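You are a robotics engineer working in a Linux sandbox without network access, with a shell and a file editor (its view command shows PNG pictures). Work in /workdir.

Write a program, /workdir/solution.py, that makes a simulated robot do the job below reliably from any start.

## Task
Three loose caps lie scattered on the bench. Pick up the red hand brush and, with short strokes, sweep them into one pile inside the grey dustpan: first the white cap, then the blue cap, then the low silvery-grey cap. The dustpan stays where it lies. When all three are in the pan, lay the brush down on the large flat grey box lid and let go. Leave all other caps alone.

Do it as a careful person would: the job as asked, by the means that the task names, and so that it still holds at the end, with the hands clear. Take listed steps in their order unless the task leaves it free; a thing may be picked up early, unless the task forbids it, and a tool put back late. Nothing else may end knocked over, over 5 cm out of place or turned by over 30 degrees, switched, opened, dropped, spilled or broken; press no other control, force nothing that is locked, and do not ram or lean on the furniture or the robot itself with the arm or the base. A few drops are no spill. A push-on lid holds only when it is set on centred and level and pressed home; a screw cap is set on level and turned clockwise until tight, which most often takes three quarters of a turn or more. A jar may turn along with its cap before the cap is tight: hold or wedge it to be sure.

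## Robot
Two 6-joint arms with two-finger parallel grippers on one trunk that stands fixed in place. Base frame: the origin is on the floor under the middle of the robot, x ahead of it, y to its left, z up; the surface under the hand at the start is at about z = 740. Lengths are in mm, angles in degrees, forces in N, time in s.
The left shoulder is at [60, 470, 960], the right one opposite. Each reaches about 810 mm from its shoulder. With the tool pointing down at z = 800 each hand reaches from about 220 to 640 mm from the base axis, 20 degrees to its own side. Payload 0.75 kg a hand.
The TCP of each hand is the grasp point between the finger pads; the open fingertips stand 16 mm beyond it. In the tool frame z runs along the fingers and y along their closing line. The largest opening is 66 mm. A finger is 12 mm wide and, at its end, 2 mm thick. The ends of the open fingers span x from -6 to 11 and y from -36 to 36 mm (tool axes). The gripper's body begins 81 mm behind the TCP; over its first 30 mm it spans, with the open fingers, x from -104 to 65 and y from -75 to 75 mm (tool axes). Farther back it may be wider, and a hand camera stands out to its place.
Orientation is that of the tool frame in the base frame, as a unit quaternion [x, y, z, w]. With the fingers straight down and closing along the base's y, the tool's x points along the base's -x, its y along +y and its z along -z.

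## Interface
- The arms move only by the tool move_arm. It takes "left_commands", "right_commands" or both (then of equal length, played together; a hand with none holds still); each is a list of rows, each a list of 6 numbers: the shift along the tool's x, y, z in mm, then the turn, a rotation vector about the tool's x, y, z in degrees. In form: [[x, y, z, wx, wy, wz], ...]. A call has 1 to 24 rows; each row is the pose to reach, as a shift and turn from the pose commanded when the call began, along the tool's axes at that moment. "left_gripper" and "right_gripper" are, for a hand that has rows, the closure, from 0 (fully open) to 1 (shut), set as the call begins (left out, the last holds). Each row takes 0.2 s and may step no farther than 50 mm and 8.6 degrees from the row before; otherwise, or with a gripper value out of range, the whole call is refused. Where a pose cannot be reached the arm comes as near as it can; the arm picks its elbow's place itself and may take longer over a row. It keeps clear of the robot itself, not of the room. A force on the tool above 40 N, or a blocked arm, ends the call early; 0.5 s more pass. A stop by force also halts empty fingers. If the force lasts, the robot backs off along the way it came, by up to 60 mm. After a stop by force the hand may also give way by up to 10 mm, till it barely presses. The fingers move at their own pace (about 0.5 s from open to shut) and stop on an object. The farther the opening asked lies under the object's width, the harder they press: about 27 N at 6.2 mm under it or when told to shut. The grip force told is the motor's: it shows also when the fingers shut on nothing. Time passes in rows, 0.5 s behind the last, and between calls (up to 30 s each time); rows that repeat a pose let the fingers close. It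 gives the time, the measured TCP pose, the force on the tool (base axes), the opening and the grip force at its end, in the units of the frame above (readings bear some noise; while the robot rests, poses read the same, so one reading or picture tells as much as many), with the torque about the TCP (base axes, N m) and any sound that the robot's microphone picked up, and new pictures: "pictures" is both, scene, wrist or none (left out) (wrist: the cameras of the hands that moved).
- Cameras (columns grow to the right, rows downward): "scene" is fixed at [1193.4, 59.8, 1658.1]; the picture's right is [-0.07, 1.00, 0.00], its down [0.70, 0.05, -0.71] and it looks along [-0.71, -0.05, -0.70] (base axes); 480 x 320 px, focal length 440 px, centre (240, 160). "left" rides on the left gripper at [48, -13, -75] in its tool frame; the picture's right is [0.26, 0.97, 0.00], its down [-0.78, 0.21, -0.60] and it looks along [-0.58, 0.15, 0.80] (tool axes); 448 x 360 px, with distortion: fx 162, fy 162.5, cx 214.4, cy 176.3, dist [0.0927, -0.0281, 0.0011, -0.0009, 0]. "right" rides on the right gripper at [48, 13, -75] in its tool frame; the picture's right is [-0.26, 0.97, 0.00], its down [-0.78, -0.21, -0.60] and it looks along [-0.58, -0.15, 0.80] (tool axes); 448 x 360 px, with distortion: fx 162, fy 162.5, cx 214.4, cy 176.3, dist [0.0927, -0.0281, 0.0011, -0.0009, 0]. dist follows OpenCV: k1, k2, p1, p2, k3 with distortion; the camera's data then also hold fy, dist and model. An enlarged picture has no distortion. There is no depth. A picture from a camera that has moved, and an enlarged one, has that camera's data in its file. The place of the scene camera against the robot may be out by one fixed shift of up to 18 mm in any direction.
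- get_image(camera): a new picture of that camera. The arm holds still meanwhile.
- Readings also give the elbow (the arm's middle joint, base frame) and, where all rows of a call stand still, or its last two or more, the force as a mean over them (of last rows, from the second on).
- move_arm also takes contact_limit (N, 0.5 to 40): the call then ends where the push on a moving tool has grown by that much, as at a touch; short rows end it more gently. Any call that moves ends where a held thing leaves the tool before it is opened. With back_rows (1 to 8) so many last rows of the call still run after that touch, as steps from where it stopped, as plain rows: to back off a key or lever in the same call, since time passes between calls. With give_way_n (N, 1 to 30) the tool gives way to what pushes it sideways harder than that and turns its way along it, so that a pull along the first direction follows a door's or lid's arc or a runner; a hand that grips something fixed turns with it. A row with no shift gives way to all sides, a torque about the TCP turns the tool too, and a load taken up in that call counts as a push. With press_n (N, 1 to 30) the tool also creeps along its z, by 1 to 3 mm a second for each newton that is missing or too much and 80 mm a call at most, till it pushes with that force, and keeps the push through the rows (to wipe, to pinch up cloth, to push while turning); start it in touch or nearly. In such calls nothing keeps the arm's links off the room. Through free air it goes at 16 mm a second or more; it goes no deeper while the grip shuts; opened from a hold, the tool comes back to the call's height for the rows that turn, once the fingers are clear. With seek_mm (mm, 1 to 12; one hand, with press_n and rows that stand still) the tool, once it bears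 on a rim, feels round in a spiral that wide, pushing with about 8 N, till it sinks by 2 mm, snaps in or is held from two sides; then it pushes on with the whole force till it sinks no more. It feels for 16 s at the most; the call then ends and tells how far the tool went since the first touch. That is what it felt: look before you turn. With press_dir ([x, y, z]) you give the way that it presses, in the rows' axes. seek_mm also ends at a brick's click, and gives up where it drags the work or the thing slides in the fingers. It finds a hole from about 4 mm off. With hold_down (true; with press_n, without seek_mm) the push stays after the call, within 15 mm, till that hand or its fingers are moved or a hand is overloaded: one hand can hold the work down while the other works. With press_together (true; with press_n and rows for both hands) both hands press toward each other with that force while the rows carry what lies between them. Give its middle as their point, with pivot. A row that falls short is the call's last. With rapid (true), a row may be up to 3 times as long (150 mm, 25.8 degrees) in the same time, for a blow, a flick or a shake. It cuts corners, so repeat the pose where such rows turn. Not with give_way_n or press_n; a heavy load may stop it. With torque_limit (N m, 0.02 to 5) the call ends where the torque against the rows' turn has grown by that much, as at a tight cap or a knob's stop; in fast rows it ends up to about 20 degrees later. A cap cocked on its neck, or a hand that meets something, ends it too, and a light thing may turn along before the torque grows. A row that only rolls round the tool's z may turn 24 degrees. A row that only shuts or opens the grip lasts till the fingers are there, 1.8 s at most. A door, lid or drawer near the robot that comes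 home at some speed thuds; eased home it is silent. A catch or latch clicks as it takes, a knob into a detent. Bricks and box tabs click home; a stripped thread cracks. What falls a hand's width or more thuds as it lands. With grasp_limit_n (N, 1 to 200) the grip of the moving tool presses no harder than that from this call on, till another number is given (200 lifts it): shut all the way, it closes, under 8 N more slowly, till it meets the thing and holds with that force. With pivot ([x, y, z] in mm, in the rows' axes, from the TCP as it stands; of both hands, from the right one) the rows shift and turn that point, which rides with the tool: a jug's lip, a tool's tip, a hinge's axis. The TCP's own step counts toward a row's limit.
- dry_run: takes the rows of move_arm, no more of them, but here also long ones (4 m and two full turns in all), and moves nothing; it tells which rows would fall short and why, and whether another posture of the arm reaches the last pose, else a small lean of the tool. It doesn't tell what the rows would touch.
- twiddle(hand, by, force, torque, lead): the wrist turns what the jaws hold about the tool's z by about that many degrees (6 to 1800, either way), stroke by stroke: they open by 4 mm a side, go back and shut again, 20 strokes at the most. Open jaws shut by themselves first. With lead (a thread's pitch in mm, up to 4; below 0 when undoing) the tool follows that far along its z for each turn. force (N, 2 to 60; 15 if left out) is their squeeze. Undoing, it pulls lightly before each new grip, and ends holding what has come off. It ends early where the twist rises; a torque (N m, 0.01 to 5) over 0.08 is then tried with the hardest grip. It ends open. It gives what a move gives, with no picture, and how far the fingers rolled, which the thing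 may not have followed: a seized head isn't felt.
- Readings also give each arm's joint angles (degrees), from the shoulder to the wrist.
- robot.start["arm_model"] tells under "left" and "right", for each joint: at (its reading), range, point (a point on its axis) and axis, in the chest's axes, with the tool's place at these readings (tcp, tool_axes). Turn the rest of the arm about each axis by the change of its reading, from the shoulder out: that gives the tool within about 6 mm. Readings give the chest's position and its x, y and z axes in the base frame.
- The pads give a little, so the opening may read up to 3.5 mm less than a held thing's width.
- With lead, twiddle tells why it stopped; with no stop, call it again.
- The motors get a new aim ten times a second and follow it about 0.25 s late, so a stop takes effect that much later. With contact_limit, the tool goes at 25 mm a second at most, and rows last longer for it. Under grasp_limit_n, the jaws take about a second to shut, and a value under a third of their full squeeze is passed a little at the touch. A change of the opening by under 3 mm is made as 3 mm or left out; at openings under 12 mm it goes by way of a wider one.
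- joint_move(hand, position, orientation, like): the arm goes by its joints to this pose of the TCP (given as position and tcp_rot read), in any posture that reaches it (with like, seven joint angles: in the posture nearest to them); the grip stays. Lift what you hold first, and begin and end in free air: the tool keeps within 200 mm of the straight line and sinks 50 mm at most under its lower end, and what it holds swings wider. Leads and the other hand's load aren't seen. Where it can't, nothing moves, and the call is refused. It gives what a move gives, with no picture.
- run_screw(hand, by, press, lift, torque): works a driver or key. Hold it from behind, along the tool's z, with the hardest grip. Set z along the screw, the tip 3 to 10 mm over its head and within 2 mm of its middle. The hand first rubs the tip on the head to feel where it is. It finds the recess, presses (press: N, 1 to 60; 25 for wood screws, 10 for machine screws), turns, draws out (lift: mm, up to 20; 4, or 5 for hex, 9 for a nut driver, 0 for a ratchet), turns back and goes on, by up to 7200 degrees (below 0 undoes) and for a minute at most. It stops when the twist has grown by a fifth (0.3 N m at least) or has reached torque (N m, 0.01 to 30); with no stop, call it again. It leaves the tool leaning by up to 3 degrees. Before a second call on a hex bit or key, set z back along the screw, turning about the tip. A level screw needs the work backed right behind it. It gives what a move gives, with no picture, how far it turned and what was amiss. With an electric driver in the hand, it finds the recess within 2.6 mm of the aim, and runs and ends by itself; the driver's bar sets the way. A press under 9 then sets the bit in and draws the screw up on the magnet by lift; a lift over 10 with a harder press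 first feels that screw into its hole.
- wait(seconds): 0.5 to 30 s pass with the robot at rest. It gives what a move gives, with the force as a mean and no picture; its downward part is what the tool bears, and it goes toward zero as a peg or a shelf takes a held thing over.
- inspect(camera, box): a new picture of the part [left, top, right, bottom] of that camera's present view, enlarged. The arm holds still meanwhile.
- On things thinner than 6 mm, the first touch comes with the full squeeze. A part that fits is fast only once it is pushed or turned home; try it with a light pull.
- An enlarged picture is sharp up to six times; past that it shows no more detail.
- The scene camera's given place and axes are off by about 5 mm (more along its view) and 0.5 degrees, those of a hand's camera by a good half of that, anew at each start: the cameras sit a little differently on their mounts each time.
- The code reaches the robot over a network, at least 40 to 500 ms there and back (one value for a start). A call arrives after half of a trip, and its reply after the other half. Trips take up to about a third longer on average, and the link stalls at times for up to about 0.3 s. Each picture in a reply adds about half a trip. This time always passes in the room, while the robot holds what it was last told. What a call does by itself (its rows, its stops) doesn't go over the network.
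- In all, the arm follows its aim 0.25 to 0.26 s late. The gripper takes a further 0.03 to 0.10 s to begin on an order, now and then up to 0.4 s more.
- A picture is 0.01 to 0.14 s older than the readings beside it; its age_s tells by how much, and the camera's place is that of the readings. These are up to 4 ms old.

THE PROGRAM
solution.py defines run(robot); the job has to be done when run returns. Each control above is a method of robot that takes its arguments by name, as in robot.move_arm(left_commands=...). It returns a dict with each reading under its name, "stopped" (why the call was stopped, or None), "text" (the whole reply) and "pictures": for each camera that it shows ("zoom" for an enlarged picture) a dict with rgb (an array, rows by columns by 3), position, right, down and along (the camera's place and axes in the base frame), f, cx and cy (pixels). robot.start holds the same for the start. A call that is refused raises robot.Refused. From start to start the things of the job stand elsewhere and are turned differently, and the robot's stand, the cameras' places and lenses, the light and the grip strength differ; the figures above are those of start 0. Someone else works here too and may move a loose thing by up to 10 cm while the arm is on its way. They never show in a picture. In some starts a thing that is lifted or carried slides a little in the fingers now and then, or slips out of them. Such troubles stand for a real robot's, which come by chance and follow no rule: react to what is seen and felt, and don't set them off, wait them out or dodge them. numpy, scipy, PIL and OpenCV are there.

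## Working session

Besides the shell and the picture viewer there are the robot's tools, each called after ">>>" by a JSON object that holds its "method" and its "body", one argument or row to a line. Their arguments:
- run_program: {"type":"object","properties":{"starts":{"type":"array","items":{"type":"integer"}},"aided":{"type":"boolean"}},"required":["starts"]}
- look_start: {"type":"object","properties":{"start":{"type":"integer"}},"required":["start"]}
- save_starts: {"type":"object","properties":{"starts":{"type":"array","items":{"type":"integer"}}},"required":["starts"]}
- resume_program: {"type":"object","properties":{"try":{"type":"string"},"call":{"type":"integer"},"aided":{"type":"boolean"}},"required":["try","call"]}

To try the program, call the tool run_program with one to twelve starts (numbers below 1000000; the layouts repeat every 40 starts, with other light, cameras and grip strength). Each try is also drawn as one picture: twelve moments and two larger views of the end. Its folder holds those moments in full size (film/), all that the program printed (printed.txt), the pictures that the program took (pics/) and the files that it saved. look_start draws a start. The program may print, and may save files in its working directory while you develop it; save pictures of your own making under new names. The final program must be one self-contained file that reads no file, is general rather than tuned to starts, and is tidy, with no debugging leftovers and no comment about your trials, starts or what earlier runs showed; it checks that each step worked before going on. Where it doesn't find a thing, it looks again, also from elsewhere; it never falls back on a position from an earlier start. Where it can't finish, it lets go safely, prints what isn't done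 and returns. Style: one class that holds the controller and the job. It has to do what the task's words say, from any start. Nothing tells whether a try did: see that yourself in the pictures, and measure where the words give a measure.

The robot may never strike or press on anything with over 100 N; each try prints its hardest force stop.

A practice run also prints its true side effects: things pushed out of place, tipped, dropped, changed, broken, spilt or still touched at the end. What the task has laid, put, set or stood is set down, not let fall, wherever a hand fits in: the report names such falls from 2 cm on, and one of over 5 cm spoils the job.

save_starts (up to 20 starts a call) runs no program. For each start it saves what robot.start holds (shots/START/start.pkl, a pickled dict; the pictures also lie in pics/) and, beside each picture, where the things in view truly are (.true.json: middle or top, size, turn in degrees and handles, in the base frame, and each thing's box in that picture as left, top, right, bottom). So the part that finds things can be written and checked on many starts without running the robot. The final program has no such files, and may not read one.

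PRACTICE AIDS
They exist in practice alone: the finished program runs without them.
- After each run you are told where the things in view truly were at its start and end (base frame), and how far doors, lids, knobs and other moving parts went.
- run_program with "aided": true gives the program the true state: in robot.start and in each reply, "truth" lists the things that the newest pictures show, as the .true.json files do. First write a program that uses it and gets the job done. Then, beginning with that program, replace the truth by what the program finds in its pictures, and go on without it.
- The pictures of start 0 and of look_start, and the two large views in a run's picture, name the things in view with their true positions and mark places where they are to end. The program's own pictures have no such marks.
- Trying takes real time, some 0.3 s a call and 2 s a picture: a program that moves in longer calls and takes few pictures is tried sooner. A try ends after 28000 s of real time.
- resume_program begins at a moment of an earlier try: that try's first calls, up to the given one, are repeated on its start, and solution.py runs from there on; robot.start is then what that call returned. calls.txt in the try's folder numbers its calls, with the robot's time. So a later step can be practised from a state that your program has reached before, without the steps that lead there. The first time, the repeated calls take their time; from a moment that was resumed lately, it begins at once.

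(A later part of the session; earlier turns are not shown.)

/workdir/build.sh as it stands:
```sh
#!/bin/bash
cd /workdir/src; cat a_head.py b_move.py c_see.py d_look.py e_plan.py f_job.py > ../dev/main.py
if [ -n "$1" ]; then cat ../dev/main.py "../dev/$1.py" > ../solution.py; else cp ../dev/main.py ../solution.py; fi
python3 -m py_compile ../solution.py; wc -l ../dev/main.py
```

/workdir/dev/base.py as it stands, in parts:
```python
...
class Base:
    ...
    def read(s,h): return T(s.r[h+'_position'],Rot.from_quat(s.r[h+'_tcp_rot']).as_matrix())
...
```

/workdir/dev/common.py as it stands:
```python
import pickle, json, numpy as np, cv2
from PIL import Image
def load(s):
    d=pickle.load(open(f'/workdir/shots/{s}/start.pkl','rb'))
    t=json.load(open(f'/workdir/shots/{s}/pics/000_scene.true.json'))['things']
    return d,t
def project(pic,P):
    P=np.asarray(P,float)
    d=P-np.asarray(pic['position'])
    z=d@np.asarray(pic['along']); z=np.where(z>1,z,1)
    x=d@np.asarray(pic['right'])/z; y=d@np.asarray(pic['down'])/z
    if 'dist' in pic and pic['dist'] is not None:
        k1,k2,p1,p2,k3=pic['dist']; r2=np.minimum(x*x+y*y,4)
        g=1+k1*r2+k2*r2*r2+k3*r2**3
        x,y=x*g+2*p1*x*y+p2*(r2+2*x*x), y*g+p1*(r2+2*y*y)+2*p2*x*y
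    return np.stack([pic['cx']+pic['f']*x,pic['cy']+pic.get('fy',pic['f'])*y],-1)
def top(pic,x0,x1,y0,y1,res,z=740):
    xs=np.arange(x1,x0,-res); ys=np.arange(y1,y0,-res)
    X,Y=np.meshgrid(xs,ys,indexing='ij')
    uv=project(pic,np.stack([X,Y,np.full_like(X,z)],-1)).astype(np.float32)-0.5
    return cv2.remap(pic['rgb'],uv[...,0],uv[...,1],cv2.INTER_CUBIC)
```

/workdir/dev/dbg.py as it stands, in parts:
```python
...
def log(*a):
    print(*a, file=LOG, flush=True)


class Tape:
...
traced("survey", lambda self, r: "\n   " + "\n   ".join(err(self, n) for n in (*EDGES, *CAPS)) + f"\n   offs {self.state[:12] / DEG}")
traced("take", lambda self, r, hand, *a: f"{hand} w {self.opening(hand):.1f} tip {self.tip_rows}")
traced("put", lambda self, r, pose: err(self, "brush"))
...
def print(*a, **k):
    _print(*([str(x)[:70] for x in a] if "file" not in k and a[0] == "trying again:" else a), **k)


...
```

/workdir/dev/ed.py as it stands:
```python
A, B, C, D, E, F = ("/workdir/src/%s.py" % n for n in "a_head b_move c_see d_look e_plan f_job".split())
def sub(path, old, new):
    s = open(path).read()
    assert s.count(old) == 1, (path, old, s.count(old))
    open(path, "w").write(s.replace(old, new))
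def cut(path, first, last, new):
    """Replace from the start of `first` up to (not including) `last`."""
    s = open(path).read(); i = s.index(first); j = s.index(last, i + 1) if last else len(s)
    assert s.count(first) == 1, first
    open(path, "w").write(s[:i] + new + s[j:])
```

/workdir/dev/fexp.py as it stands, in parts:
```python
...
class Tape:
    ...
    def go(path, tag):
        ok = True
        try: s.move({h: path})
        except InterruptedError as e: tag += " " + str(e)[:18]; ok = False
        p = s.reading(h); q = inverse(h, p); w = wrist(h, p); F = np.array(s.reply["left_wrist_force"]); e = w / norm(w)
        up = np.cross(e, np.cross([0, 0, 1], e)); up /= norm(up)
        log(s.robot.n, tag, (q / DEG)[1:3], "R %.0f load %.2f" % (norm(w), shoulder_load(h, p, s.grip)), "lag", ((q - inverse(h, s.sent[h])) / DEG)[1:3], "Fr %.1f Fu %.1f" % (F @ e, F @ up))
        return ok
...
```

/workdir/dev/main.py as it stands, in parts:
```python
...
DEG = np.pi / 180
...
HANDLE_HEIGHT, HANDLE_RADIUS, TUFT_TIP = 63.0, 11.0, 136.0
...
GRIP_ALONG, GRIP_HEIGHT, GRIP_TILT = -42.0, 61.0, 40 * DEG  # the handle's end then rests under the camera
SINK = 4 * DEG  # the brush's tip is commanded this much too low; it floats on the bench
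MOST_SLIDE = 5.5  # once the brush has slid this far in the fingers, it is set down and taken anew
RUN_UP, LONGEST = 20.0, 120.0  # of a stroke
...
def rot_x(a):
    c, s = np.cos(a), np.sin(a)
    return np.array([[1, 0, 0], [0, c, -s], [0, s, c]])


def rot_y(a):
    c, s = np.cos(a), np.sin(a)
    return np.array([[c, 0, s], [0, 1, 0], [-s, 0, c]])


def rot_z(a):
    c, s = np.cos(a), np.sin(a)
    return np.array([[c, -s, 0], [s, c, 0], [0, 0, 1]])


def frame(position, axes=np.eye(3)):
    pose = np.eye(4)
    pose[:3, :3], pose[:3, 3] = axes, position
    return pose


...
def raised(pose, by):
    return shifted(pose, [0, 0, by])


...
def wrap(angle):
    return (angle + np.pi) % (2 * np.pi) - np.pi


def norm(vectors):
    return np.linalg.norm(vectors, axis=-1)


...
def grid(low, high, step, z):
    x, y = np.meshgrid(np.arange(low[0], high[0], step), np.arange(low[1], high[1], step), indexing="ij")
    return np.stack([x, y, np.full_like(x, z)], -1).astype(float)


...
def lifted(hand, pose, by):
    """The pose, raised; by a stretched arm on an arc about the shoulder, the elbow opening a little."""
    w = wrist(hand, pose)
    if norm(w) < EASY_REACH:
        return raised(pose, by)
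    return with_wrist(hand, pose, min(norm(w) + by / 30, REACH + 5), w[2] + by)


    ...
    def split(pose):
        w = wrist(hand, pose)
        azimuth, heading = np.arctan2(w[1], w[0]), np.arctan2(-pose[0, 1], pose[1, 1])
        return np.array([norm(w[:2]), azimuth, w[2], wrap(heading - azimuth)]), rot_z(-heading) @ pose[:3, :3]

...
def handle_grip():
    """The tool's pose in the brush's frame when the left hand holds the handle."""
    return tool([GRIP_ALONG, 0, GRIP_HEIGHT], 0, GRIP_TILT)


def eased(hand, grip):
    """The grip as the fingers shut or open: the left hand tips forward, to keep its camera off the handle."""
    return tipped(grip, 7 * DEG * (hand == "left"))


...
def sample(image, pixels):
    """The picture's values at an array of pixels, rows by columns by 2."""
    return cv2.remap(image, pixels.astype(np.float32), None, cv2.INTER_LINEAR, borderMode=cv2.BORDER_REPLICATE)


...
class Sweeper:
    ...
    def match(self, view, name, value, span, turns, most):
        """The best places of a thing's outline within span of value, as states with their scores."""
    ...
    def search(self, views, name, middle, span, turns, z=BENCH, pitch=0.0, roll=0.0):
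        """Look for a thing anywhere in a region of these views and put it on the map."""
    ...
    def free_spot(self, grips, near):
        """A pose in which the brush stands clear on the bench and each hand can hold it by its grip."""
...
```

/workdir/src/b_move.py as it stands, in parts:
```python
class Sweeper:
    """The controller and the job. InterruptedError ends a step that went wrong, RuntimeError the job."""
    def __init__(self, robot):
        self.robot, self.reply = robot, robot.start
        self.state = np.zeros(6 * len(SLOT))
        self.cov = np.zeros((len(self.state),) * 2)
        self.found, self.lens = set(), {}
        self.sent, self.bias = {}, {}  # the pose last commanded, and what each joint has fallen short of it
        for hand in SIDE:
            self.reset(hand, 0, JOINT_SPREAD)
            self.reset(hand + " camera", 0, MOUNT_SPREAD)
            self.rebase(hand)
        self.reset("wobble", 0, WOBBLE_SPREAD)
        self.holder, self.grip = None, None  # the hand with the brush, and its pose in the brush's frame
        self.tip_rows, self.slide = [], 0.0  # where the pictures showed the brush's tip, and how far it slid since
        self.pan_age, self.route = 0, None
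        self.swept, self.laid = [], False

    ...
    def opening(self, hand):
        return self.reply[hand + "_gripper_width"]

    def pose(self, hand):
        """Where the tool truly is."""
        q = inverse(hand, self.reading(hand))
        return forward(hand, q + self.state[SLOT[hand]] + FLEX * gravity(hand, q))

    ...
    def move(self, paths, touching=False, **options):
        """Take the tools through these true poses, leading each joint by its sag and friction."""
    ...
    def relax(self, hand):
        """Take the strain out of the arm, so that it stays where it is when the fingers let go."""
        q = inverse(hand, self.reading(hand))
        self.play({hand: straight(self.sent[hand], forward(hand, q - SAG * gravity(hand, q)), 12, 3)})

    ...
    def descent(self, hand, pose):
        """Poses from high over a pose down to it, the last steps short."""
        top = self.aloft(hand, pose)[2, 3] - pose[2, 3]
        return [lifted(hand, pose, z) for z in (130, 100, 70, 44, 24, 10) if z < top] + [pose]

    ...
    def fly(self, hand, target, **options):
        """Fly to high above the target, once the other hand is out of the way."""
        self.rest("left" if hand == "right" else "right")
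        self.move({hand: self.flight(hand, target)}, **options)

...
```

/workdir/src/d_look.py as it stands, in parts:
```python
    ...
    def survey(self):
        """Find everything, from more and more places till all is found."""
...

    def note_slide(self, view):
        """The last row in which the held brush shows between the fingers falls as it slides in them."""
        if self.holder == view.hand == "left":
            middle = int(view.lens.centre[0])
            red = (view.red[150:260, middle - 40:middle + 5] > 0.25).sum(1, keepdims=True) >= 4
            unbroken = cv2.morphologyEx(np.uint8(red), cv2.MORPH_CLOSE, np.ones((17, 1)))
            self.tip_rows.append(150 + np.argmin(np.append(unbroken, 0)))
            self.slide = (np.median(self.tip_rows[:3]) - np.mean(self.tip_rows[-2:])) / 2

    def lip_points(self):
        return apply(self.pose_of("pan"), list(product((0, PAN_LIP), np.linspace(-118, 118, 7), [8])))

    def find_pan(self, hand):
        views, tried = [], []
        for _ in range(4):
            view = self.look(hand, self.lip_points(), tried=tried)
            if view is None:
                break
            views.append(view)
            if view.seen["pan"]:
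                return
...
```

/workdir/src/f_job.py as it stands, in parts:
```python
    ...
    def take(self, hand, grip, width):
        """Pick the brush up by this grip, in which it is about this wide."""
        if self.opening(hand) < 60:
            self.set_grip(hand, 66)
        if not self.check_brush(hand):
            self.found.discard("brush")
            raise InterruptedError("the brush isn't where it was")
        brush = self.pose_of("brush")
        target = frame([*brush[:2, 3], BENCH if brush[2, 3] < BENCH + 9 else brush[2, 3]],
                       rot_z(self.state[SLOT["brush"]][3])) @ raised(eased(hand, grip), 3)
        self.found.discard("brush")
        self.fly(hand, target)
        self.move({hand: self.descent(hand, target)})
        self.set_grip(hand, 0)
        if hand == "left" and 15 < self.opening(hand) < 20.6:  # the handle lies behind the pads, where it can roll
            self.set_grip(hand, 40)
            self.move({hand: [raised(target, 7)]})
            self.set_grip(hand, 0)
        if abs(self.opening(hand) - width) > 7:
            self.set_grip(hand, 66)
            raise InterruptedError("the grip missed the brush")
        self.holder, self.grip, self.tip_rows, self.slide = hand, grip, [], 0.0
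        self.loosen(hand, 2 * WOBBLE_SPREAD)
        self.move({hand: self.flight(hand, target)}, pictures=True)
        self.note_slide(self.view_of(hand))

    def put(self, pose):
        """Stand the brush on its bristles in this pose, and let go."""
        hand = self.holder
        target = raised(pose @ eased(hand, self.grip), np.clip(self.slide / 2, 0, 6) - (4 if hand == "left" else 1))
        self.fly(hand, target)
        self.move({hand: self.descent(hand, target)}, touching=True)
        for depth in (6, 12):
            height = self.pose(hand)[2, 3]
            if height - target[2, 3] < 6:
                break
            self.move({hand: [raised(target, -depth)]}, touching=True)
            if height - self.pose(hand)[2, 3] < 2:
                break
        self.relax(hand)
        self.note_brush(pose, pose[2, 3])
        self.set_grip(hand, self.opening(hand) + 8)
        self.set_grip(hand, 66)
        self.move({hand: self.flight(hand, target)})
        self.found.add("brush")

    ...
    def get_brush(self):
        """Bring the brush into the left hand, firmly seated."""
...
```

```bash
cd /workdir/dev; cat gexp_body.py | head -30; python3 - <<'E'
from ed import *
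cut(D,'    def note_slide(self, view):','    def lip_points','''    def note_slide(self, view):
        """Fit a rod to the red of the held brush, to tell how far it has slid down in the fingers."""
        if not self.holder == view.hand == "left":
            return
        lens, drops = view.lens, np.arange(-14.0, 27.0)[:, None]
        camera, pixels = handle_grip() @ lens.mount, grid((170, 0), (440, 215), 4, 0)[..., :2].reshape(-1, 2)
        rays = cv2.undistortPoints(((pixels - lens.centre) / lens.focal)[:, None], np.eye(3), np.array(lens.dist))[:, 0]
        rays = np.column_stack([rays, np.ones(len(rays))]) @ camera[:3, :3].T
        votes, scores = np.where(sample(view.red, pixels[None])[0] > 0.25, 1, -0.45), []
        for pitch, side in product(np.arange(-14, 16, 1.5) * DEG, (-3, -1.5, 0, 1.5, 3)):
            axis, grip = rot_y(pitch)[:, 0], np.array([GRIP_ALONG, side, HANDLE_HEIGHT]) - camera[:3, 3]
            across = np.cross(axis, rays) / norm(np.cross(axis, rays))[:, None]
            up, out = np.cross(across, rays), np.cross(across, axis)
            along = (drops * up[:, 2] - up @ grip) / (up @ axis)
            hit = (abs(across @ grip - drops * across[:, 2]) < HANDLE_RADIUS) & (along < TUFT_TIP - GRIP_ALONG)
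            scores.append((hit & (out @ grip * (out * rays).sum(1) > 0)) @ votes)
        self.drops.append(drops[np.max(scores, 0).argmax(), 0])
        self.slide = self.drops[-1] - np.median(self.drops[:3])

''')
sub(B,"self.tip_rows, self.slide = [], 0.0  # where the pictures showed the brush's tip, and how far it slid since","self.drops, self.slide = [], 0.0  # how low each picture showed the held brush, and how far it slid")
sub(F,"self.holder, self.grip, self.tip_rows, self.slide = hand, grip, [], 0.0","self.holder, self.grip, self.drops, self.slide = hand, grip, [], 0.0")
sub(A,"MOST_SLIDE = 5.5 ","MOST_SLIDE = 6.5 ")
cut(F,'''    def put(self, pose):''','''        self.relax(hand)''','''    def touch_down(self, hand, target):
        """Lower the brush till the bench bears it, however far it has slid in the fingers."""
        self.move({hand: self.descent(hand, lifted(hand, target, 28))})
        for _ in range(4):
            height = self.pose(hand)[2, 3] - target[2, 3]
            try:
                self.move({hand: [lifted(hand, target, z) for z in np.arange(height - 2, min(height - 9, -13), -2.5)]},
                          touching=True, contact_limit=6)
                return
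            except InterruptedError:
                if not self.holder:
                    raise
            lower = self.pose(hand)[2, 3] - target[2, 3]
            if lower < 6 or height - lower < 2:
                return

    def put(self, pose):
        """Stand the brush on its bristles in this pose, and let go."""
        hand, target = self.holder, pose @ eased(self.holder, self.grip)
        self.fly(hand, target)
        self.touch_down(hand, target)
''')
s=open('dbg.py').read().replace("tip {self.tip_rows}","drop {self.drops}"); open('dbg.py','w').write(s)
E
cat > pexp_body.py <<'E'

from scipy.optimize import least_squares
def true_brush(truth):
    b=[t for t in truth if t["name"]=="hand brush"][0]; d=np.array(b["handles"][0])-b["centre"]; ext=b["foot_top_z"][1]-b["foot_top_z"][0]
    def res(v):
        R=rot_z(v[0])@rot_y(v[1])@rot_x(v[2])
        return [*(R@[-85,0,24]-d),(np.arccos(R[2,2])/DEG-b["tilt"]),wrap(v[0]-b["yaw"]*DEG)/DEG,abs(R[2])@[284,36,78]-ext]
    v=min((least_squares(res,[b["yaw"]*DEG,0.05,r0]) for r0 in (-0.3,0.3,1.5,-1.5,3.1)),key=lambda o:o.cost).x
    R=rot_z(v[0])@rot_y(v[1])@rot_x(v[2]); return frame(b["centre"]-R@[0,0,39],R),v
def btext(s):
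    t,v=true_brush(s.robot.truth); return "b%s y%.0f p%.0f r%.0f"%((t[:3,3]-[0,0,740]).round().astype(int),*(wrap(v)/DEG))
E
cat dbg.py pexp_body.py > pexp.py; cat >> pexp.py <<'E'
_play=Sweeper.play
def play(self,paths,**k):
    try: _play(self,paths,**k)
    finally:
        h=list(paths)[0]
        if getattr(self,"loud",0): log("   ",self.robot.n,"CL" if "contact_limit" in k else "  ","z %.1f"%(self.pose(h)[2,3]-740),"F",self.reply[h+"_wrist_force"],btext(self),"w",self.opening(h),(self.reply["stopped"] or "")[:12])
Sweeper.play=play
def run(robot):
    s=Sweeper(Tape(robot)); s.robot.me=s; rng=np.random.default_rng(int(robot.start["left_position"][0]))
    try:
        s.survey(); s.loud=0
        _put=Sweeper.put
        def put(self,pose):
            self.loud=1; _put(self,pose); self.loud=0
            t,v=true_brush(self.robot.truth); print(self.holder,btext(self),"moved",(t[:2,3]-pose[:2,3]).round(),"%.0f"%(wrap(v[0]-np.arctan2(pose[1,0],pose[0,0]))/DEG),end=" | ")
        Sweeper.put=put
        s.get_brush()
        for up in (0,8,15,0,15,8):
            near=frame([rng.uniform(330,560),rng.uniform(0,450),740],rot_z(rng.uniform(-2,1.6)))
            s.put(s.free_spot({"left":handle_grip()},near))
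            s.take("left",raised(handle_grip(),up),21); s.grip=handle_grip(); print("up",up,"drop",s.drops)
    except Exception:
        print(traceback.format_exc().splitlines()[-1:])
E
cd ..; ./build.sh pexp
```

```text
from scipy.optimize import least_squares
def true_brush(truth):
    b = [t for t in truth if t["name"] == "hand brush"]
    if not b: return None
    b = b[0]; d = np.array(b["handles"][0]) - b["centre"]; ext = b["foot_top_z"][1] - b["foot_top_z"][0]
    def res(v):
        R = rot_z(v[0]) @ rot_y(v[1]) @ rot_x(v[2])
        return [*(R @ [-85, 0, 24] - d), (np.arccos(R[2, 2]) / DEG - b["tilt"]), wrap(v[0] - b["yaw"] * DEG) / DEG, abs(R[2]) @ [284, 36, 78] - ext]
    v = min((least_squares(res, [b["yaw"] * DEG, 0.05, r0]) for r0 in (-0.3, 0.3, 3.1)), key=lambda o: o.cost).x
    R = rot_z(v[0]) @ rot_y(v[1]) @ rot_x(v[2]); return frame(b["centre"] - R @ [0, 0, 39], R), v


def inhand(s, h="left"):
    t = true_brush(s.robot.truth); p = s.pose(h)
    y = t[0][:3, :3].T @ p[:3, 1]; y *= np.sign(y[1]); z = t[0][:3, :3].T @ p[:3, 2]; at = local(t[0], p[:3, 3])
    return f"r{np.arctan2(-y[2], y[1]) / DEG:.0f} y{np.arctan2(y[0], y[1]) / DEG:.0f} t{np.arctan2(z[0], -z[2]) / DEG:.0f} ({at[0]:.0f},{at[1]:.0f},{at[2]:.0f}) w{s.opening(h):.1f}"
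1492 ../dev/main.py
```

>>> {"method": "run_program", "body": {
  "starts": [128,131,140],
  "aided": true
}}

```text
start 128: the program ran to its end; ended at 95 s after 34 calls; force stops 0; side effects: none; picture: runs/040_start128/film.png
truly, at the start (base frame, mm): hand brush middle [288.0, -254.0, 779.0], turned -80.0 degrees; ribbed cap middle [618.0, 60.0, 753.0], turned -141.0 degrees; dustpan middle [520.0, 330.0, 772.0], turned -120.0 degrees; ribbed cap middle [354.0, 56.0, 753.0], turned -39.0 degrees; short-shot cap middle [249.0, 148.0, 748.0], turned -145.0 degrees; packing box lid middle [537.0, -287.0, 749.0], turned -89.0 degrees
truly, at the end (base frame, mm): hand brush middle [425.0, 21.0, 770.0], turned 9.0 degrees; ribbed cap middle [618.0, 60.0, 753.0], turned -141.0 degrees; dustpan middle [520.0, 330.0, 772.0], turned -120.0 degrees; ribbed cap middle [354.0, 56.0, 753.0], turned -39.0 degrees; short-shot cap middle [249.0, 148.0, 748.0], turned -145.0 degrees; packing box lid middle [537.0, -287.0, 749.0], turned -89.0 degrees; marker pen middle [440.0, -600.0, 749.0], turned -70.0 degrees; sponge middle [540.0, -590.0, 756.0]
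truly, parts that move: mould release spray button slides from 0 (shut) to 3 (open) mm: -0 at the start, -0 to -0 on the way, -0 at the end; mould cleaner spray button slides from 0 (shut) to 3 (open) mm: -0 at the start, -0 to -0 on the way, -0 at the end
None b[ 313 -146    0] y-89 p0 r0 moved [-7. -6.] 1 | None b[427  21  69] y9 p3 r-179 moved [ 7. 61.] 9 | ["InterruptedError: the brush isn't where it was"]

start 131: the program ran to its end; ended at 154 s after 58 calls; force stops 0; side effects: none; picture: runs/040_start131/film.png
truly, at the start (base frame, mm): hand brush middle [297.0, -315.0, 779.0], turned 58.0 degrees; ribbed cap middle [551.0, -90.0, 753.0], turned -48.0 degrees; dustpan middle [575.0, 255.0, 772.0], turned -81.0 degrees; ribbed cap middle [350.0, -40.0, 753.0], turned -90.0 degrees; short-shot cap middle [252.0, 51.0, 748.0], turned 11.0 degrees; packing box lid middle [540.0, -340.0, 749.0], turned -90.0 degrees
truly, at the end (base frame, mm): hand brush middle [295.0, 348.0, 770.0], turned -99.0 degrees; ribbed cap middle [551.0, -90.0, 753.0], turned -48.0 degrees; dustpan middle [575.0, 255.0, 772.0], turned -81.0 degrees; ribbed cap middle [350.0, -40.0, 753.0], turned -90.0 degrees; short-shot cap middle [252.0, 51.0, 748.0], turned 11.0 degrees; packing box lid middle [540.0, -340.0, 749.0], turned -90.0 degrees; marker pen middle [440.0, -700.0, 749.0], turned -70.0 degrees; sponge middle [540.0, -690.0, 756.0]
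truly, parts that move: mould cleaner spray button slides from 0 (shut) to 3 (open) mm: -0 at the start, -0 to -0 on the way, -0 at the end
None b[ 322 -146    0] y-90 p0 r0 moved [ 2. -6.] 0 | None b[343 300   0] y-88 p-0 r0 moved [ 3. -0.] 2 | up 0 drop [np.float64(-6.0)]
None b[355 334   0] y-105 p0 r0 moved [-5. -6.] -0 | up 8 drop [np.float64(5.0)]
None b[294 346  69] y-99 p3 r-180 moved [-66.   6.] -9 | ["InterruptedError: the brush isn't where it was"]

start 140: the program ran to its end; ended at 103 s after 37 calls; force stops 0; side effects: none; picture: runs/040_start140/film.png
truly, at the start (base frame, mm): hand brush middle [267.0, -291.0, 779.0], turned 79.0 degrees; ribbed cap middle [559.0, 12.0, 753.0], turned -63.0 degrees; dustpan middle [484.0, 256.0, 772.0], turned -82.0 degrees; ribbed cap middle [361.0, 12.0, 753.0], turned -98.0 degrees; short-shot cap middle [276.0, 103.0, 748.0], turned -24.0 degrees; packing box lid middle [504.0, -228.0, 749.0], turned 103.0 degrees
truly, at the end (base frame, mm): hand brush middle [707.0, 437.0, 770.0], turned -52.0 degrees; ribbed cap middle [559.0, 12.0, 753.0], turned -63.0 degrees; dustpan middle [484.0, 256.0, 772.0], turned -82.0 degrees; ribbed cap middle [361.0, 12.0, 753.0], turned -98.0 degrees; short-shot cap middle [276.0, 103.0, 748.0], turned -24.0 degrees; packing box lid middle [504.0, -228.0, 749.0], turned 103.0 degrees; marker pen middle [440.0, -650.0, 749.0], turned -70.0 degrees; sponge middle [540.0, -640.0, 756.0]
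truly, parts that move: mould cleaner spray button slides from 0 (shut) to 3 (open) mm: -0 at the start, -0 to -0 on the way, -0 at the end; mould release spray button slides from 0 (shut) to 3 (open) mm: -0 at the start, -0 to -0 on the way, -0 at the end
None b[ 307 -183    0] y-92 p-0 r-0 moved [  7. -23.] -2 | None b[709 435  69] y-52 p3 r180 moved [49. 35.] 8 | ["InterruptedError: the brush isn't where it was"]
```

```bash
cd /workdir; for r in 128 131 140; do echo == $r; grep "^  *[0-9]* .*z " runs/040_start$r/log.txt | cut -c1-120; done
```

```text
== 128
    14    z 157.4 F [-8.1, -11.2, -3.6] b[ 313 -145  104] y-88 p0 r1 w 35.5 
    15    z 78.7 F [1.9, 2.2, 3.7] b[ 312 -147   24] y-89 p0 r-1 w 35.5 
    16 CL z 54.0 F [1.5, 0.9, -0.4] b[ 314 -146    0] y-89 p-0 r1 w 35.5 stopped in r
    17    z 54.1 F [-3.2, -3.5, -3.0] b[ 314 -146    0] y-89 p-0 r1 w 35.5 
    18    z 54.2 F [1.4, 1.7, -0.4] b[ 313 -146    0] y-89 p0 r0 w 43.6 
    19    z 54.3 F [1.0, 2.4, -0.6] b[ 313 -146    0] y-89 p0 r0 w 65.5 
    20    z 125.7 F [-1.2, -4.2, -6.4] b[ 313 -146    0] y-89 p0 r0 w 65.5 
    27    z 189.4 F [-8.1, 23.4, -4.1] b[408 -29 125] y0 p5 r0 w 21.4 
    28    z 86.9 F [1.3, -0.7, 3.3] b[409 -38  22] y0 p5 r1 w 21.4 
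    29 CL z 85.9 F [-1.4, 3.7, 0.6] b[409 -39  21] y1 p5 r-1 w 21.4 stopped in r
    30    z 88.3 F [-0.2, 3.5, -0.4] b[411 -39  24] y0 p5 r1 w 21.4 
    31    z 88.1 F [-3.7, 9.1, -0.8] b[427  21  69] y9 p3 r-179 w 29.4 
    32    z 88.4 F [-3.7, 9.1, -0.9] b[427  21  69] y9 p3 r-179 w 66.0 
    33    z 123.8 F [-9.6, 20.7, 1.0] b[427  21  69] y9 p3 r-179 w 66.0 
== 131
    14    z 158.2 F [-9.7, -12.0, -4.8] b[ 320 -145  103] y-90 p0 r-1 w 35.6 
    15    z 79.9 F [2.4, 2.8, 2.7] b[ 322 -147   25] y-90 p-1 r-0 w 35.6 
    16 CL z 54.8 F [-0.6, -1.7, -0.2] b[ 323 -146    0] y-90 p-0 r0 w 35.6 stopped in r
    17    z 54.9 F [-3.2, -4.1, -2.7] b[ 323 -146    0] y-90 p-0 r1 w 35.6 
    18    z 54.9 F [0.3, 1.5, -1.0] b[ 322 -146    0] y-90 p0 r0 w 43.6 
    19    z 55.0 F [0.6, 0.6, -1.1] b[ 322 -146    0] y-90 p0 r0 w 65.6 
    20    z 125.4 F [6.6, 6.8, -4.5] b[ 322 -146    0] y-90 p0 r0 w 65.6 
    27    z 187.5 F [14.4, -2.0, -5.4] b[345 308 126] y-90 p6 r4 w 21.6 
    28    z 87.5 F [4.4, 1.1, 4.3] b[340 305  26] y-89 p5 r2 w 21.6 
    29 CL z 57.4 F [-0.4, -1.2, -2.0] b[344 300   0] y-88 p0 r3 w 21.4 stopped in r
    30    z 57.5 F [-3.1, 0.3, -1.2] b[342 300   0] y-88 p-0 r2 w 21.4 
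    31    z 57.5 F [0.2, -0.7, -2.1] b[343 300   0] y-88 p-0 r0 w 29.4 
    32    z 57.5 F [-5.4, -0.1, -2.0] b[343 300   0] y-88 p-0 r0 w 66.0 
    33    z 122.6 F [13.3, 0.5, -5.5] b[343 300   0] y-88 p-0 r0 w 66.0 
    39    z 186.5 F [-14.5, -2.9, -3.9] b[357 335 123] y-105 p-0 r-0 w 21.6 
    40    z 88.3 F [4.3, 1.4, 2.8] b[358 337  25] y-105 p-0 r-0 w 21.6 
    41 CL z 63.4 F [3.3, 0.1, -1.0] b[356 334   0] y-106 p0 r0 w 21.6 stopped in r
    42    z 63.3 F [2.4, -0.5, -1.9] b[355 334   0] y-106 p-0 r0 w 21.6 
    43    z 63.3 F [7.8, 0.3, -3.2] b[355 334   0] y-105 p0 r0 w 29.6 
    44    z 63.5 F [-3.6, -1.7, -1.1] b[355 334   0] y-105 p0 r0 w 65.6 
    45    z 121.2 F [-5.7, -0.5, 3.1] b[355 334   0] y-105 p0 r0 w 65.6 
    51    z 187.7 F [14.3, 1.1, -3.2] b[361 345 116] y-89 p2 r-0 w 21.6 
    52    z 87.4 F [4.3, 0.7, 4.8] b[358 344  16] y-90 p1 r2 w 21.6 
    53 CL z 86.0 F [-2.8, -0.3, -3.0] b[357 345  14] y-90 p2 r1 w 21.6 stopped in r
    54    z 86.1 F [4.9, 2.5, -5.2] b[358 345  14] y-90 p2 r1 w 21.6 
    55    z 85.9 F [-1.3, -0.1, 0.5] b[294 346  69] y-99 p3 r-180 w 29.6 
    56    z 85.9 F [-1.1, -0.4, -0.6] b[294 346  69] y-99 p3 r-180 w 65.6 
    57    z 123.2 F [-12.8, 0.3, 3.3] b[294 346  69] y-99 p3 r-180 w 65.6 
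== 140
    15    z 159.6 F [-10.8, -13.3, -3.2] b[ 302 -159  104] y-89 p-1 r-2 w 33.6 
    16    z 79.0 F [3.0, 2.8, 4.8] b[ 301 -159   23] y-90 p-1 r-0 w 33.6 
    17 CL z 77.6 F [-0.2, -0.7, -1.4] b[ 300 -159   22] y-90 p-1 r-1 w 33.6 stopped in r
    18    z 77.7 F [-0.6, 0.7, -2.6] b[ 301 -159   22] y-90 p-1 r0 w 33.6 
    19    z 77.9 F [-2.4, -4.2, -2.3] b[ 308 -183    0] y-92 p0 r4 w 41.7 
    20    z 78.2 F [-0.7, -1.4, -2.2] b[ 307 -183    0] y-92 p-0 r-0 w 65.8 
    21    z 126.9 F [-8.5, -8.7, -2.2] b[ 307 -183    0] y-92 p-0 r-0 w 65.8 
    29    z 181.3 F [-10.8, -2.7, -0.7] b[642 411 118] y-59 p6 r1 w 21.3 
    30    z 82.4 F [2.1, 1.1, 3.8] b[650 408  18] y-59 p6 r1 w 21.3 
    31 CL z 75.6 F [3.4, 0.6, -2.3] b[653 410  12] y-58 p5 r2 w 21.3 stopped in r
    32 CL z 75.0 F [2.4, 0.1, -1.4] b[652 409  12] y-58 p5 r1 w 21.3 stopped in r
    33    z 74.8 F [-10.0, -2.5, -1.9] b[651 408  12] y-58 p5 r1 w 21.3 
    34    z 75.7 F [0.1, 0.1, -1.9] b[651 391  -1] y-58 p-3 r-8 w 23.5 
    35    z 75.8 F [2.3, -0.4, -2.1] b[709 435  69] y-52 p3 r180 w 66.1 
    36    z 122.9 F [-18.8, -2.0, 1.8] b[709 435  69] y-52 p3 r180 w 66.1 
```

```bash
cd /workdir/dev; python3 - <<'E'
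from ed import *
cut(F,'''    def touch_down(''','''    def put(''','''    def touch_down(self, hand, target):
        """Lower the brush step by step till the hand stays behind: the bench bears it, however far it has slid."""
        free = None
        for height in range(26, -25, -5):
            pose = lifted(hand, target, height)
            self.move({hand: self.descent(hand, pose) if free is None else [pose]}, touching=True)
            lag = self.pose(hand)[2, 3] - pose[2, 3]
            free = min(lag, 0) if free is None else free
            if lag > free + 4.5:
                return

''')
s=open('pexp.py').read()
s=s.replace('''"CL" if "contact_limit" in k else "  ",''','').replace('print(self.holder,btext','print(btext').replace('"drop",s.drops','"drop",int(s.drops[0])')
open('pexp.py','w').write(s)
E
cd ..; ./build.sh pexp
```

```text
1487 ../dev/main.py
```

>>> {"method": "run_program", "body": {
  "starts": [128,131,140],
  "aided": true
}}

```text
start 128: the program ran to its end; ended at 260 s after 126 calls; force stops 0; side effects: hand brush is still touched; picture: runs/041_start128/film.png
truly, at the start (base frame, mm): hand brush middle [288.0, -254.0, 779.0], turned -80.0 degrees; ribbed cap middle [618.0, 60.0, 753.0], turned -141.0 degrees; dustpan middle [520.0, 330.0, 772.0], turned -120.0 degrees; ribbed cap middle [354.0, 56.0, 753.0], turned -39.0 degrees; short-shot cap middle [249.0, 148.0, 748.0], turned -145.0 degrees; packing box lid middle [537.0, -287.0, 749.0], turned -89.0 degrees
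truly, at the end (base frame, mm): hand brush middle [461.0, 77.0, 902.0], turned -59.0 degrees; ribbed cap middle [618.0, 60.0, 753.0], turned -141.0 degrees; dustpan middle [520.0, 330.0, 772.0], turned -120.0 degrees; ribbed cap middle [354.0, 56.0, 753.0], turned -39.0 degrees; short-shot cap middle [249.0, 148.0, 748.0], turned -145.0 degrees; packing box lid middle [537.0, -287.0, 749.0], turned -89.0 degrees; marker pen middle [440.0, -600.0, 749.0], turned -70.0 degrees; sponge middle [540.0, -590.0, 756.0]; mould cleaner spray button middle [800.0, -145.0, 929.0], slid to -0.0 (shut 0.0, open 3.0)
truly, parts that move: mould release spray button slides from 0 (shut) to 3 (open) mm: -0 at the start, -0 to -0 on the way, -0 at the end; mould cleaner spray button slides from 0 (shut) to 3 (open) mm: -0 at the start, -0 to -0 on the way, -0 at the end
b[ 312 -144    0] y-89 p0 r-0 moved [-8. -4.] 1 | b[420 -38   0] y4 p0 r-0 moved [0. 2.] 4 | up 0 drop -2
b[412 -45   0] y-1 p-0 r-0 moved [-8. -5.] -1 | up 8 drop 4
b[315 457   0] y-105 p0 r-0 moved [-5. -3.] -0 | up 15 drop 13
b[336 -65   0] y-105 p0 r-0 moved [-4. -5.] -0 | up 0 drop -3
b[309 452   0] y-110 p-0 r0 moved [-11.  -8.] -5 | up 15 drop 13
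b[460  79   0] y-59 p-0 r0 moved [ 0. -1.] 1 | up 8 drop 5

start 131: the program ran to its end; ended at 267 s after 127 calls; force stops 0; side effects: hand brush is still touched; picture: runs/041_start131/film.png
truly, at the start (base frame, mm): hand brush middle [297.0, -315.0, 779.0], turned 58.0 degrees; ribbed cap middle [551.0, -90.0, 753.0], turned -48.0 degrees; dustpan middle [575.0, 255.0, 772.0], turned -81.0 degrees; ribbed cap middle [350.0, -40.0, 753.0], turned -90.0 degrees; short-shot cap middle [252.0, 51.0, 748.0], turned 11.0 degrees; packing box lid middle [540.0, -340.0, 749.0], turned -90.0 degrees
truly, at the end (base frame, mm): hand brush middle [426.0, 36.0, 904.0], turned -73.0 degrees; ribbed cap middle [551.0, -90.0, 753.0], turned -48.0 degrees; dustpan middle [575.0, 255.0, 772.0], turned -81.0 degrees; ribbed cap middle [350.0, -40.0, 753.0], turned -90.0 degrees; short-shot cap middle [252.0, 51.0, 748.0], turned 11.0 degrees; packing box lid middle [540.0, -340.0, 749.0], turned -90.0 degrees; marker pen middle [440.0, -700.0, 749.0], turned -70.0 degrees; sponge middle [540.0, -690.0, 756.0]
truly, parts that move: mould cleaner spray button slides from 0 (shut) to 3 (open) mm: -0 at the start, -0 to -0 on the way, -0 at the end
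b[ 322 -145    0] y-90 p0 r-0 moved [ 2. -5.] -0 | b[340 299   0] y-90 p-0 r0 moved [ 0. -1.] -0 | up 0 drop -4
b[356 335   0] y-106 p0 r0 moved [-4. -5.] -1 | up 8 drop 6
b[363 341   0] y-89 p0 r0 moved [3. 1.] 1 | up 15 drop 10
b[428  35   0] y-74 p0 r-0 moved [ 8. -5.] 1 | up 0 drop -4
b[358 338   0] y-91 p-0 r-0 moved [-2. -2.] -1 | up 15 drop 12
b[426  36   0] y-74 p0 r-0 moved [ 6. -4.] 1 | up 8 drop 3

start 140: the program ran to its end; ended at 249 s after 125 calls; force stops 0; side effects: hand brush is still touched; picture: runs/041_start140/film.png
truly, at the start (base frame, mm): hand brush middle [267.0, -291.0, 779.0], turned 79.0 degrees; ribbed cap middle [559.0, 12.0, 753.0], turned -63.0 degrees; dustpan middle [484.0, 256.0, 772.0], turned -82.0 degrees; ribbed cap middle [361.0, 12.0, 753.0], turned -98.0 degrees; short-shot cap middle [276.0, 103.0, 748.0], turned -24.0 degrees; packing box lid middle [504.0, -228.0, 749.0], turned 103.0 degrees
truly, at the end (base frame, mm): hand brush middle [678.0, 407.0, 897.0], turned -43.0 degrees; ribbed cap middle [559.0, 12.0, 753.0], turned -63.0 degrees; dustpan middle [484.0, 256.0, 772.0], turned -82.0 degrees; ribbed cap middle [361.0, 12.0, 753.0], turned -98.0 degrees; short-shot cap middle [276.0, 103.0, 748.0], turned -24.0 degrees; packing box lid middle [504.0, -228.0, 749.0], turned 103.0 degrees; marker pen middle [440.0, -650.0, 749.0], turned -70.0 degrees; sponge middle [540.0, -640.0, 756.0]
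truly, parts that move: mould cleaner spray button slides from 0 (shut) to 3 (open) mm: -0 at the start, -0 to -0 on the way, -0 at the end; mould release spray button slides from 0 (shut) to 3 (open) mm: -0 at the start, -0 to -0 on the way, -0 at the end
b[ 303 -156    0] y-89 p0 r-0 moved [3. 4.] 1 | b[657 396   0] y-60 p0 r0 moved [-3. -4.] 0 | up 0 drop -3
b[656 403   0] y-59 p0 r0 moved [-4.  3.] 1 | up 8 drop 1
b[300 -59   0] y-103 p0 r-0 moved [-0.  1.] 2 | up 15 drop 7
b[635 405   0] y-43 p0 r-0 moved [-5.  5.] 2 | up 0 drop -1
b[656 398   0] y-60 p0 r-0 moved [-4. -2.] -0 | up 15 drop 8
b[677 404   0] y-44 p0 r-0 moved [-3.  4.] 1 | up 8 drop 5
```

```bash
cd /workdir; python3 - <<'E'
import re
for r in (128,131,140):
    L=[l for l in open(f'runs/041_start{r}/log.txt') if re.match(r'\s+\d+ z ',l)]
    rows=[(int(l.split()[0]),float(l.split()[2]),int(re.search(r'b\[.*?(-?\d+)\]',l).group(1)),int(re.search(r' p(-?\d+)',l).group(1)),float(re.search(r'w ([\d.]+)',l).group(1))) for l in L]
    groups=[]
    for x in rows:
        if not groups or x[0]!=groups[-1][-1][0]+1: groups.append([])
        groups[-1].append(x)
    for g in groups:
        g=[x for x in g if x[2]<60][:-4]
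        print(r," ".join("%.0f(%d,p%d)"%(x[1]-g[0][1]+5*i,x[2],x[3]) for i,x in enumerate(g)))
E
```

```text
128 0(22,p0) 0(17,p0) 0(12,p0) 1(7,p0) 0(2,p0) 3(0,p0) 8(0,p0)
128 0(20,p5) 0(15,p5) 1(11,p5) 3(9,p4) 5(7,p3)
128 0(21,p1) -2(14,p1) 1(12,p1) 0(6,p1) 2(2,p1) 4(1,p0) 9(0,p0)
128 0(20,p2) -1(14,p2) -0(9,p2) -0(4,p2) 0(1,p1) 3(0,p0) 8(0,p-1)
128 0(4,p1) 2(1,p1) 6(0,p0)
128 0(27,p0) -0(22,p0) -0(17,p0) -1(11,p0) 0(7,p1) -0(2,p0) 2(0,p0) 6(0,p-2)
128 0(6,p1) 1(2,p0) 3(0,p0) 8(0,p0)
131 0(23,p-1) 0(18,p-1) -0(12,p-1) -0(7,p-1) -0(2,p-1) 2(0,p-1) 7(0,p0)
131 0(23,p6) -1(18,p6) 1(14,p6) 1(10,p4) 0(6,p3) 1(2,p1) 2(0,p0) 7(0,p-1)
131 0(23,p0) 0(18,p0) 0(13,p0) -0(8,p0) -0(3,p0) 2(0,p0) 7(0,p-1)
131 0(14,p1) -0(9,p1) -1(3,p1) 2(2,p1) 4(0,p0) 9(0,p-1)
131 0(8,p0) 0(3,p0) 2(0,p0) 7(0,p0)
131 0(24,p3) -0(19,p3) -0(14,p3) -0(9,p3) 1(5,p2) 1(1,p1) 4(0,p0) 8(0,p-1)
131 0(4,p1) 1(1,p0) 5(0,p0)
140 0(21,p-1) -0(16,p-2) -0(11,p-1) -0(6,p-2) -0(1,p-1) 4(0,p-1) 8(0,p0)
140 0(23,p5) 1(20,p4) 1(15,p5) 2(10,p4) 4(8,p4) 6(6,p2)
140 0(20,p1) 1(17,p1) -2(9,p1) -1(5,p1) 2(2,p1) 4(0,p0) 8(0,p0)
140 0(18,p1) -0(13,p0) -1(7,p1) -0(3,p1) 2(0,p0)
140 0(11,p0) -0(6,p0) -0(0,p0) 4(0,p0)
140 0(20,p0) 2(17,p0) 0(10,p0) -0(5,p0) -0(0,p0) 4(0,p0) 9(0,p-1)
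140 0(8,p0) -0(3,p0) 2(0,p0) 6(0,p0)
```

```bash
cd /workdir/dev; python3 - <<'E'
from ed import *
cut(F,'''        free = None
        for height''','''    def put(''','''        lags = []
        for height in range(26, -25, -5):
            pose = lifted(hand, target, height)
            self.move({hand: [pose] if lags else self.descent(hand, pose)}, touching=True)
            lags.append(self.pose(hand)[2, 3] - pose[2, 3])
            if lags[-1] - min(lags[0], 0) > (4.5 if lags[-1] > lags[-2:][0] + 3 else 9):
                return

''')
sub(D,"self.slide = self.drops[-1] - np.median(self.drops[:3])","self.slide = self.drops[-1] - min(np.median(self.drops[:3]), 1)")
from offline import *
for n in range(40):
    b=[t for t in load(n)[1] if t['name']=='hand brush'][0]
    if b.get('tilt',0)>1: print(n,b)
E
python3 lay.py 32 5 15 17 18 29; ls ../runs | grep start32
```

```text
32 {'name': 'hand brush', 'centre': [350.0, -178.0, 770.0], 'size': [284.0, 36.0, 78.0], 'yaw': -116.0, 'tilt': 177, 'foot_top_z': [723.0, 818.0], 'handles': [[388.0, -101.0, 751.0]], 'box': [180, 179, 250, 212]}
32 pan [606.9 347.7] 164 bench [200. 536.] [575. -25.] [359.  72.] [229. 154.]
5 pan [727.8 221.6] 147 bench [182. 520.] [ 623. -106.] [411.  12.] [247.  86.]
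15 pan [432.9 258.5] -21 bench [186. 440.] [618. -53.] [413. -63.] [346.  17.]
17 pan [451.2 408.2] -71 bench [174. 445.] [604. -28.] [354. -10.] [280.  60.]
18 pan [718.2 286.9] -173 bench [194. 516.] [566. -70.] [354.  15.] [281. 115.]
29 pan [508.4 283.9] -6 bench [198. 475.] [639. -80.] [413.   7.] [342. 103.]
035_start32
```

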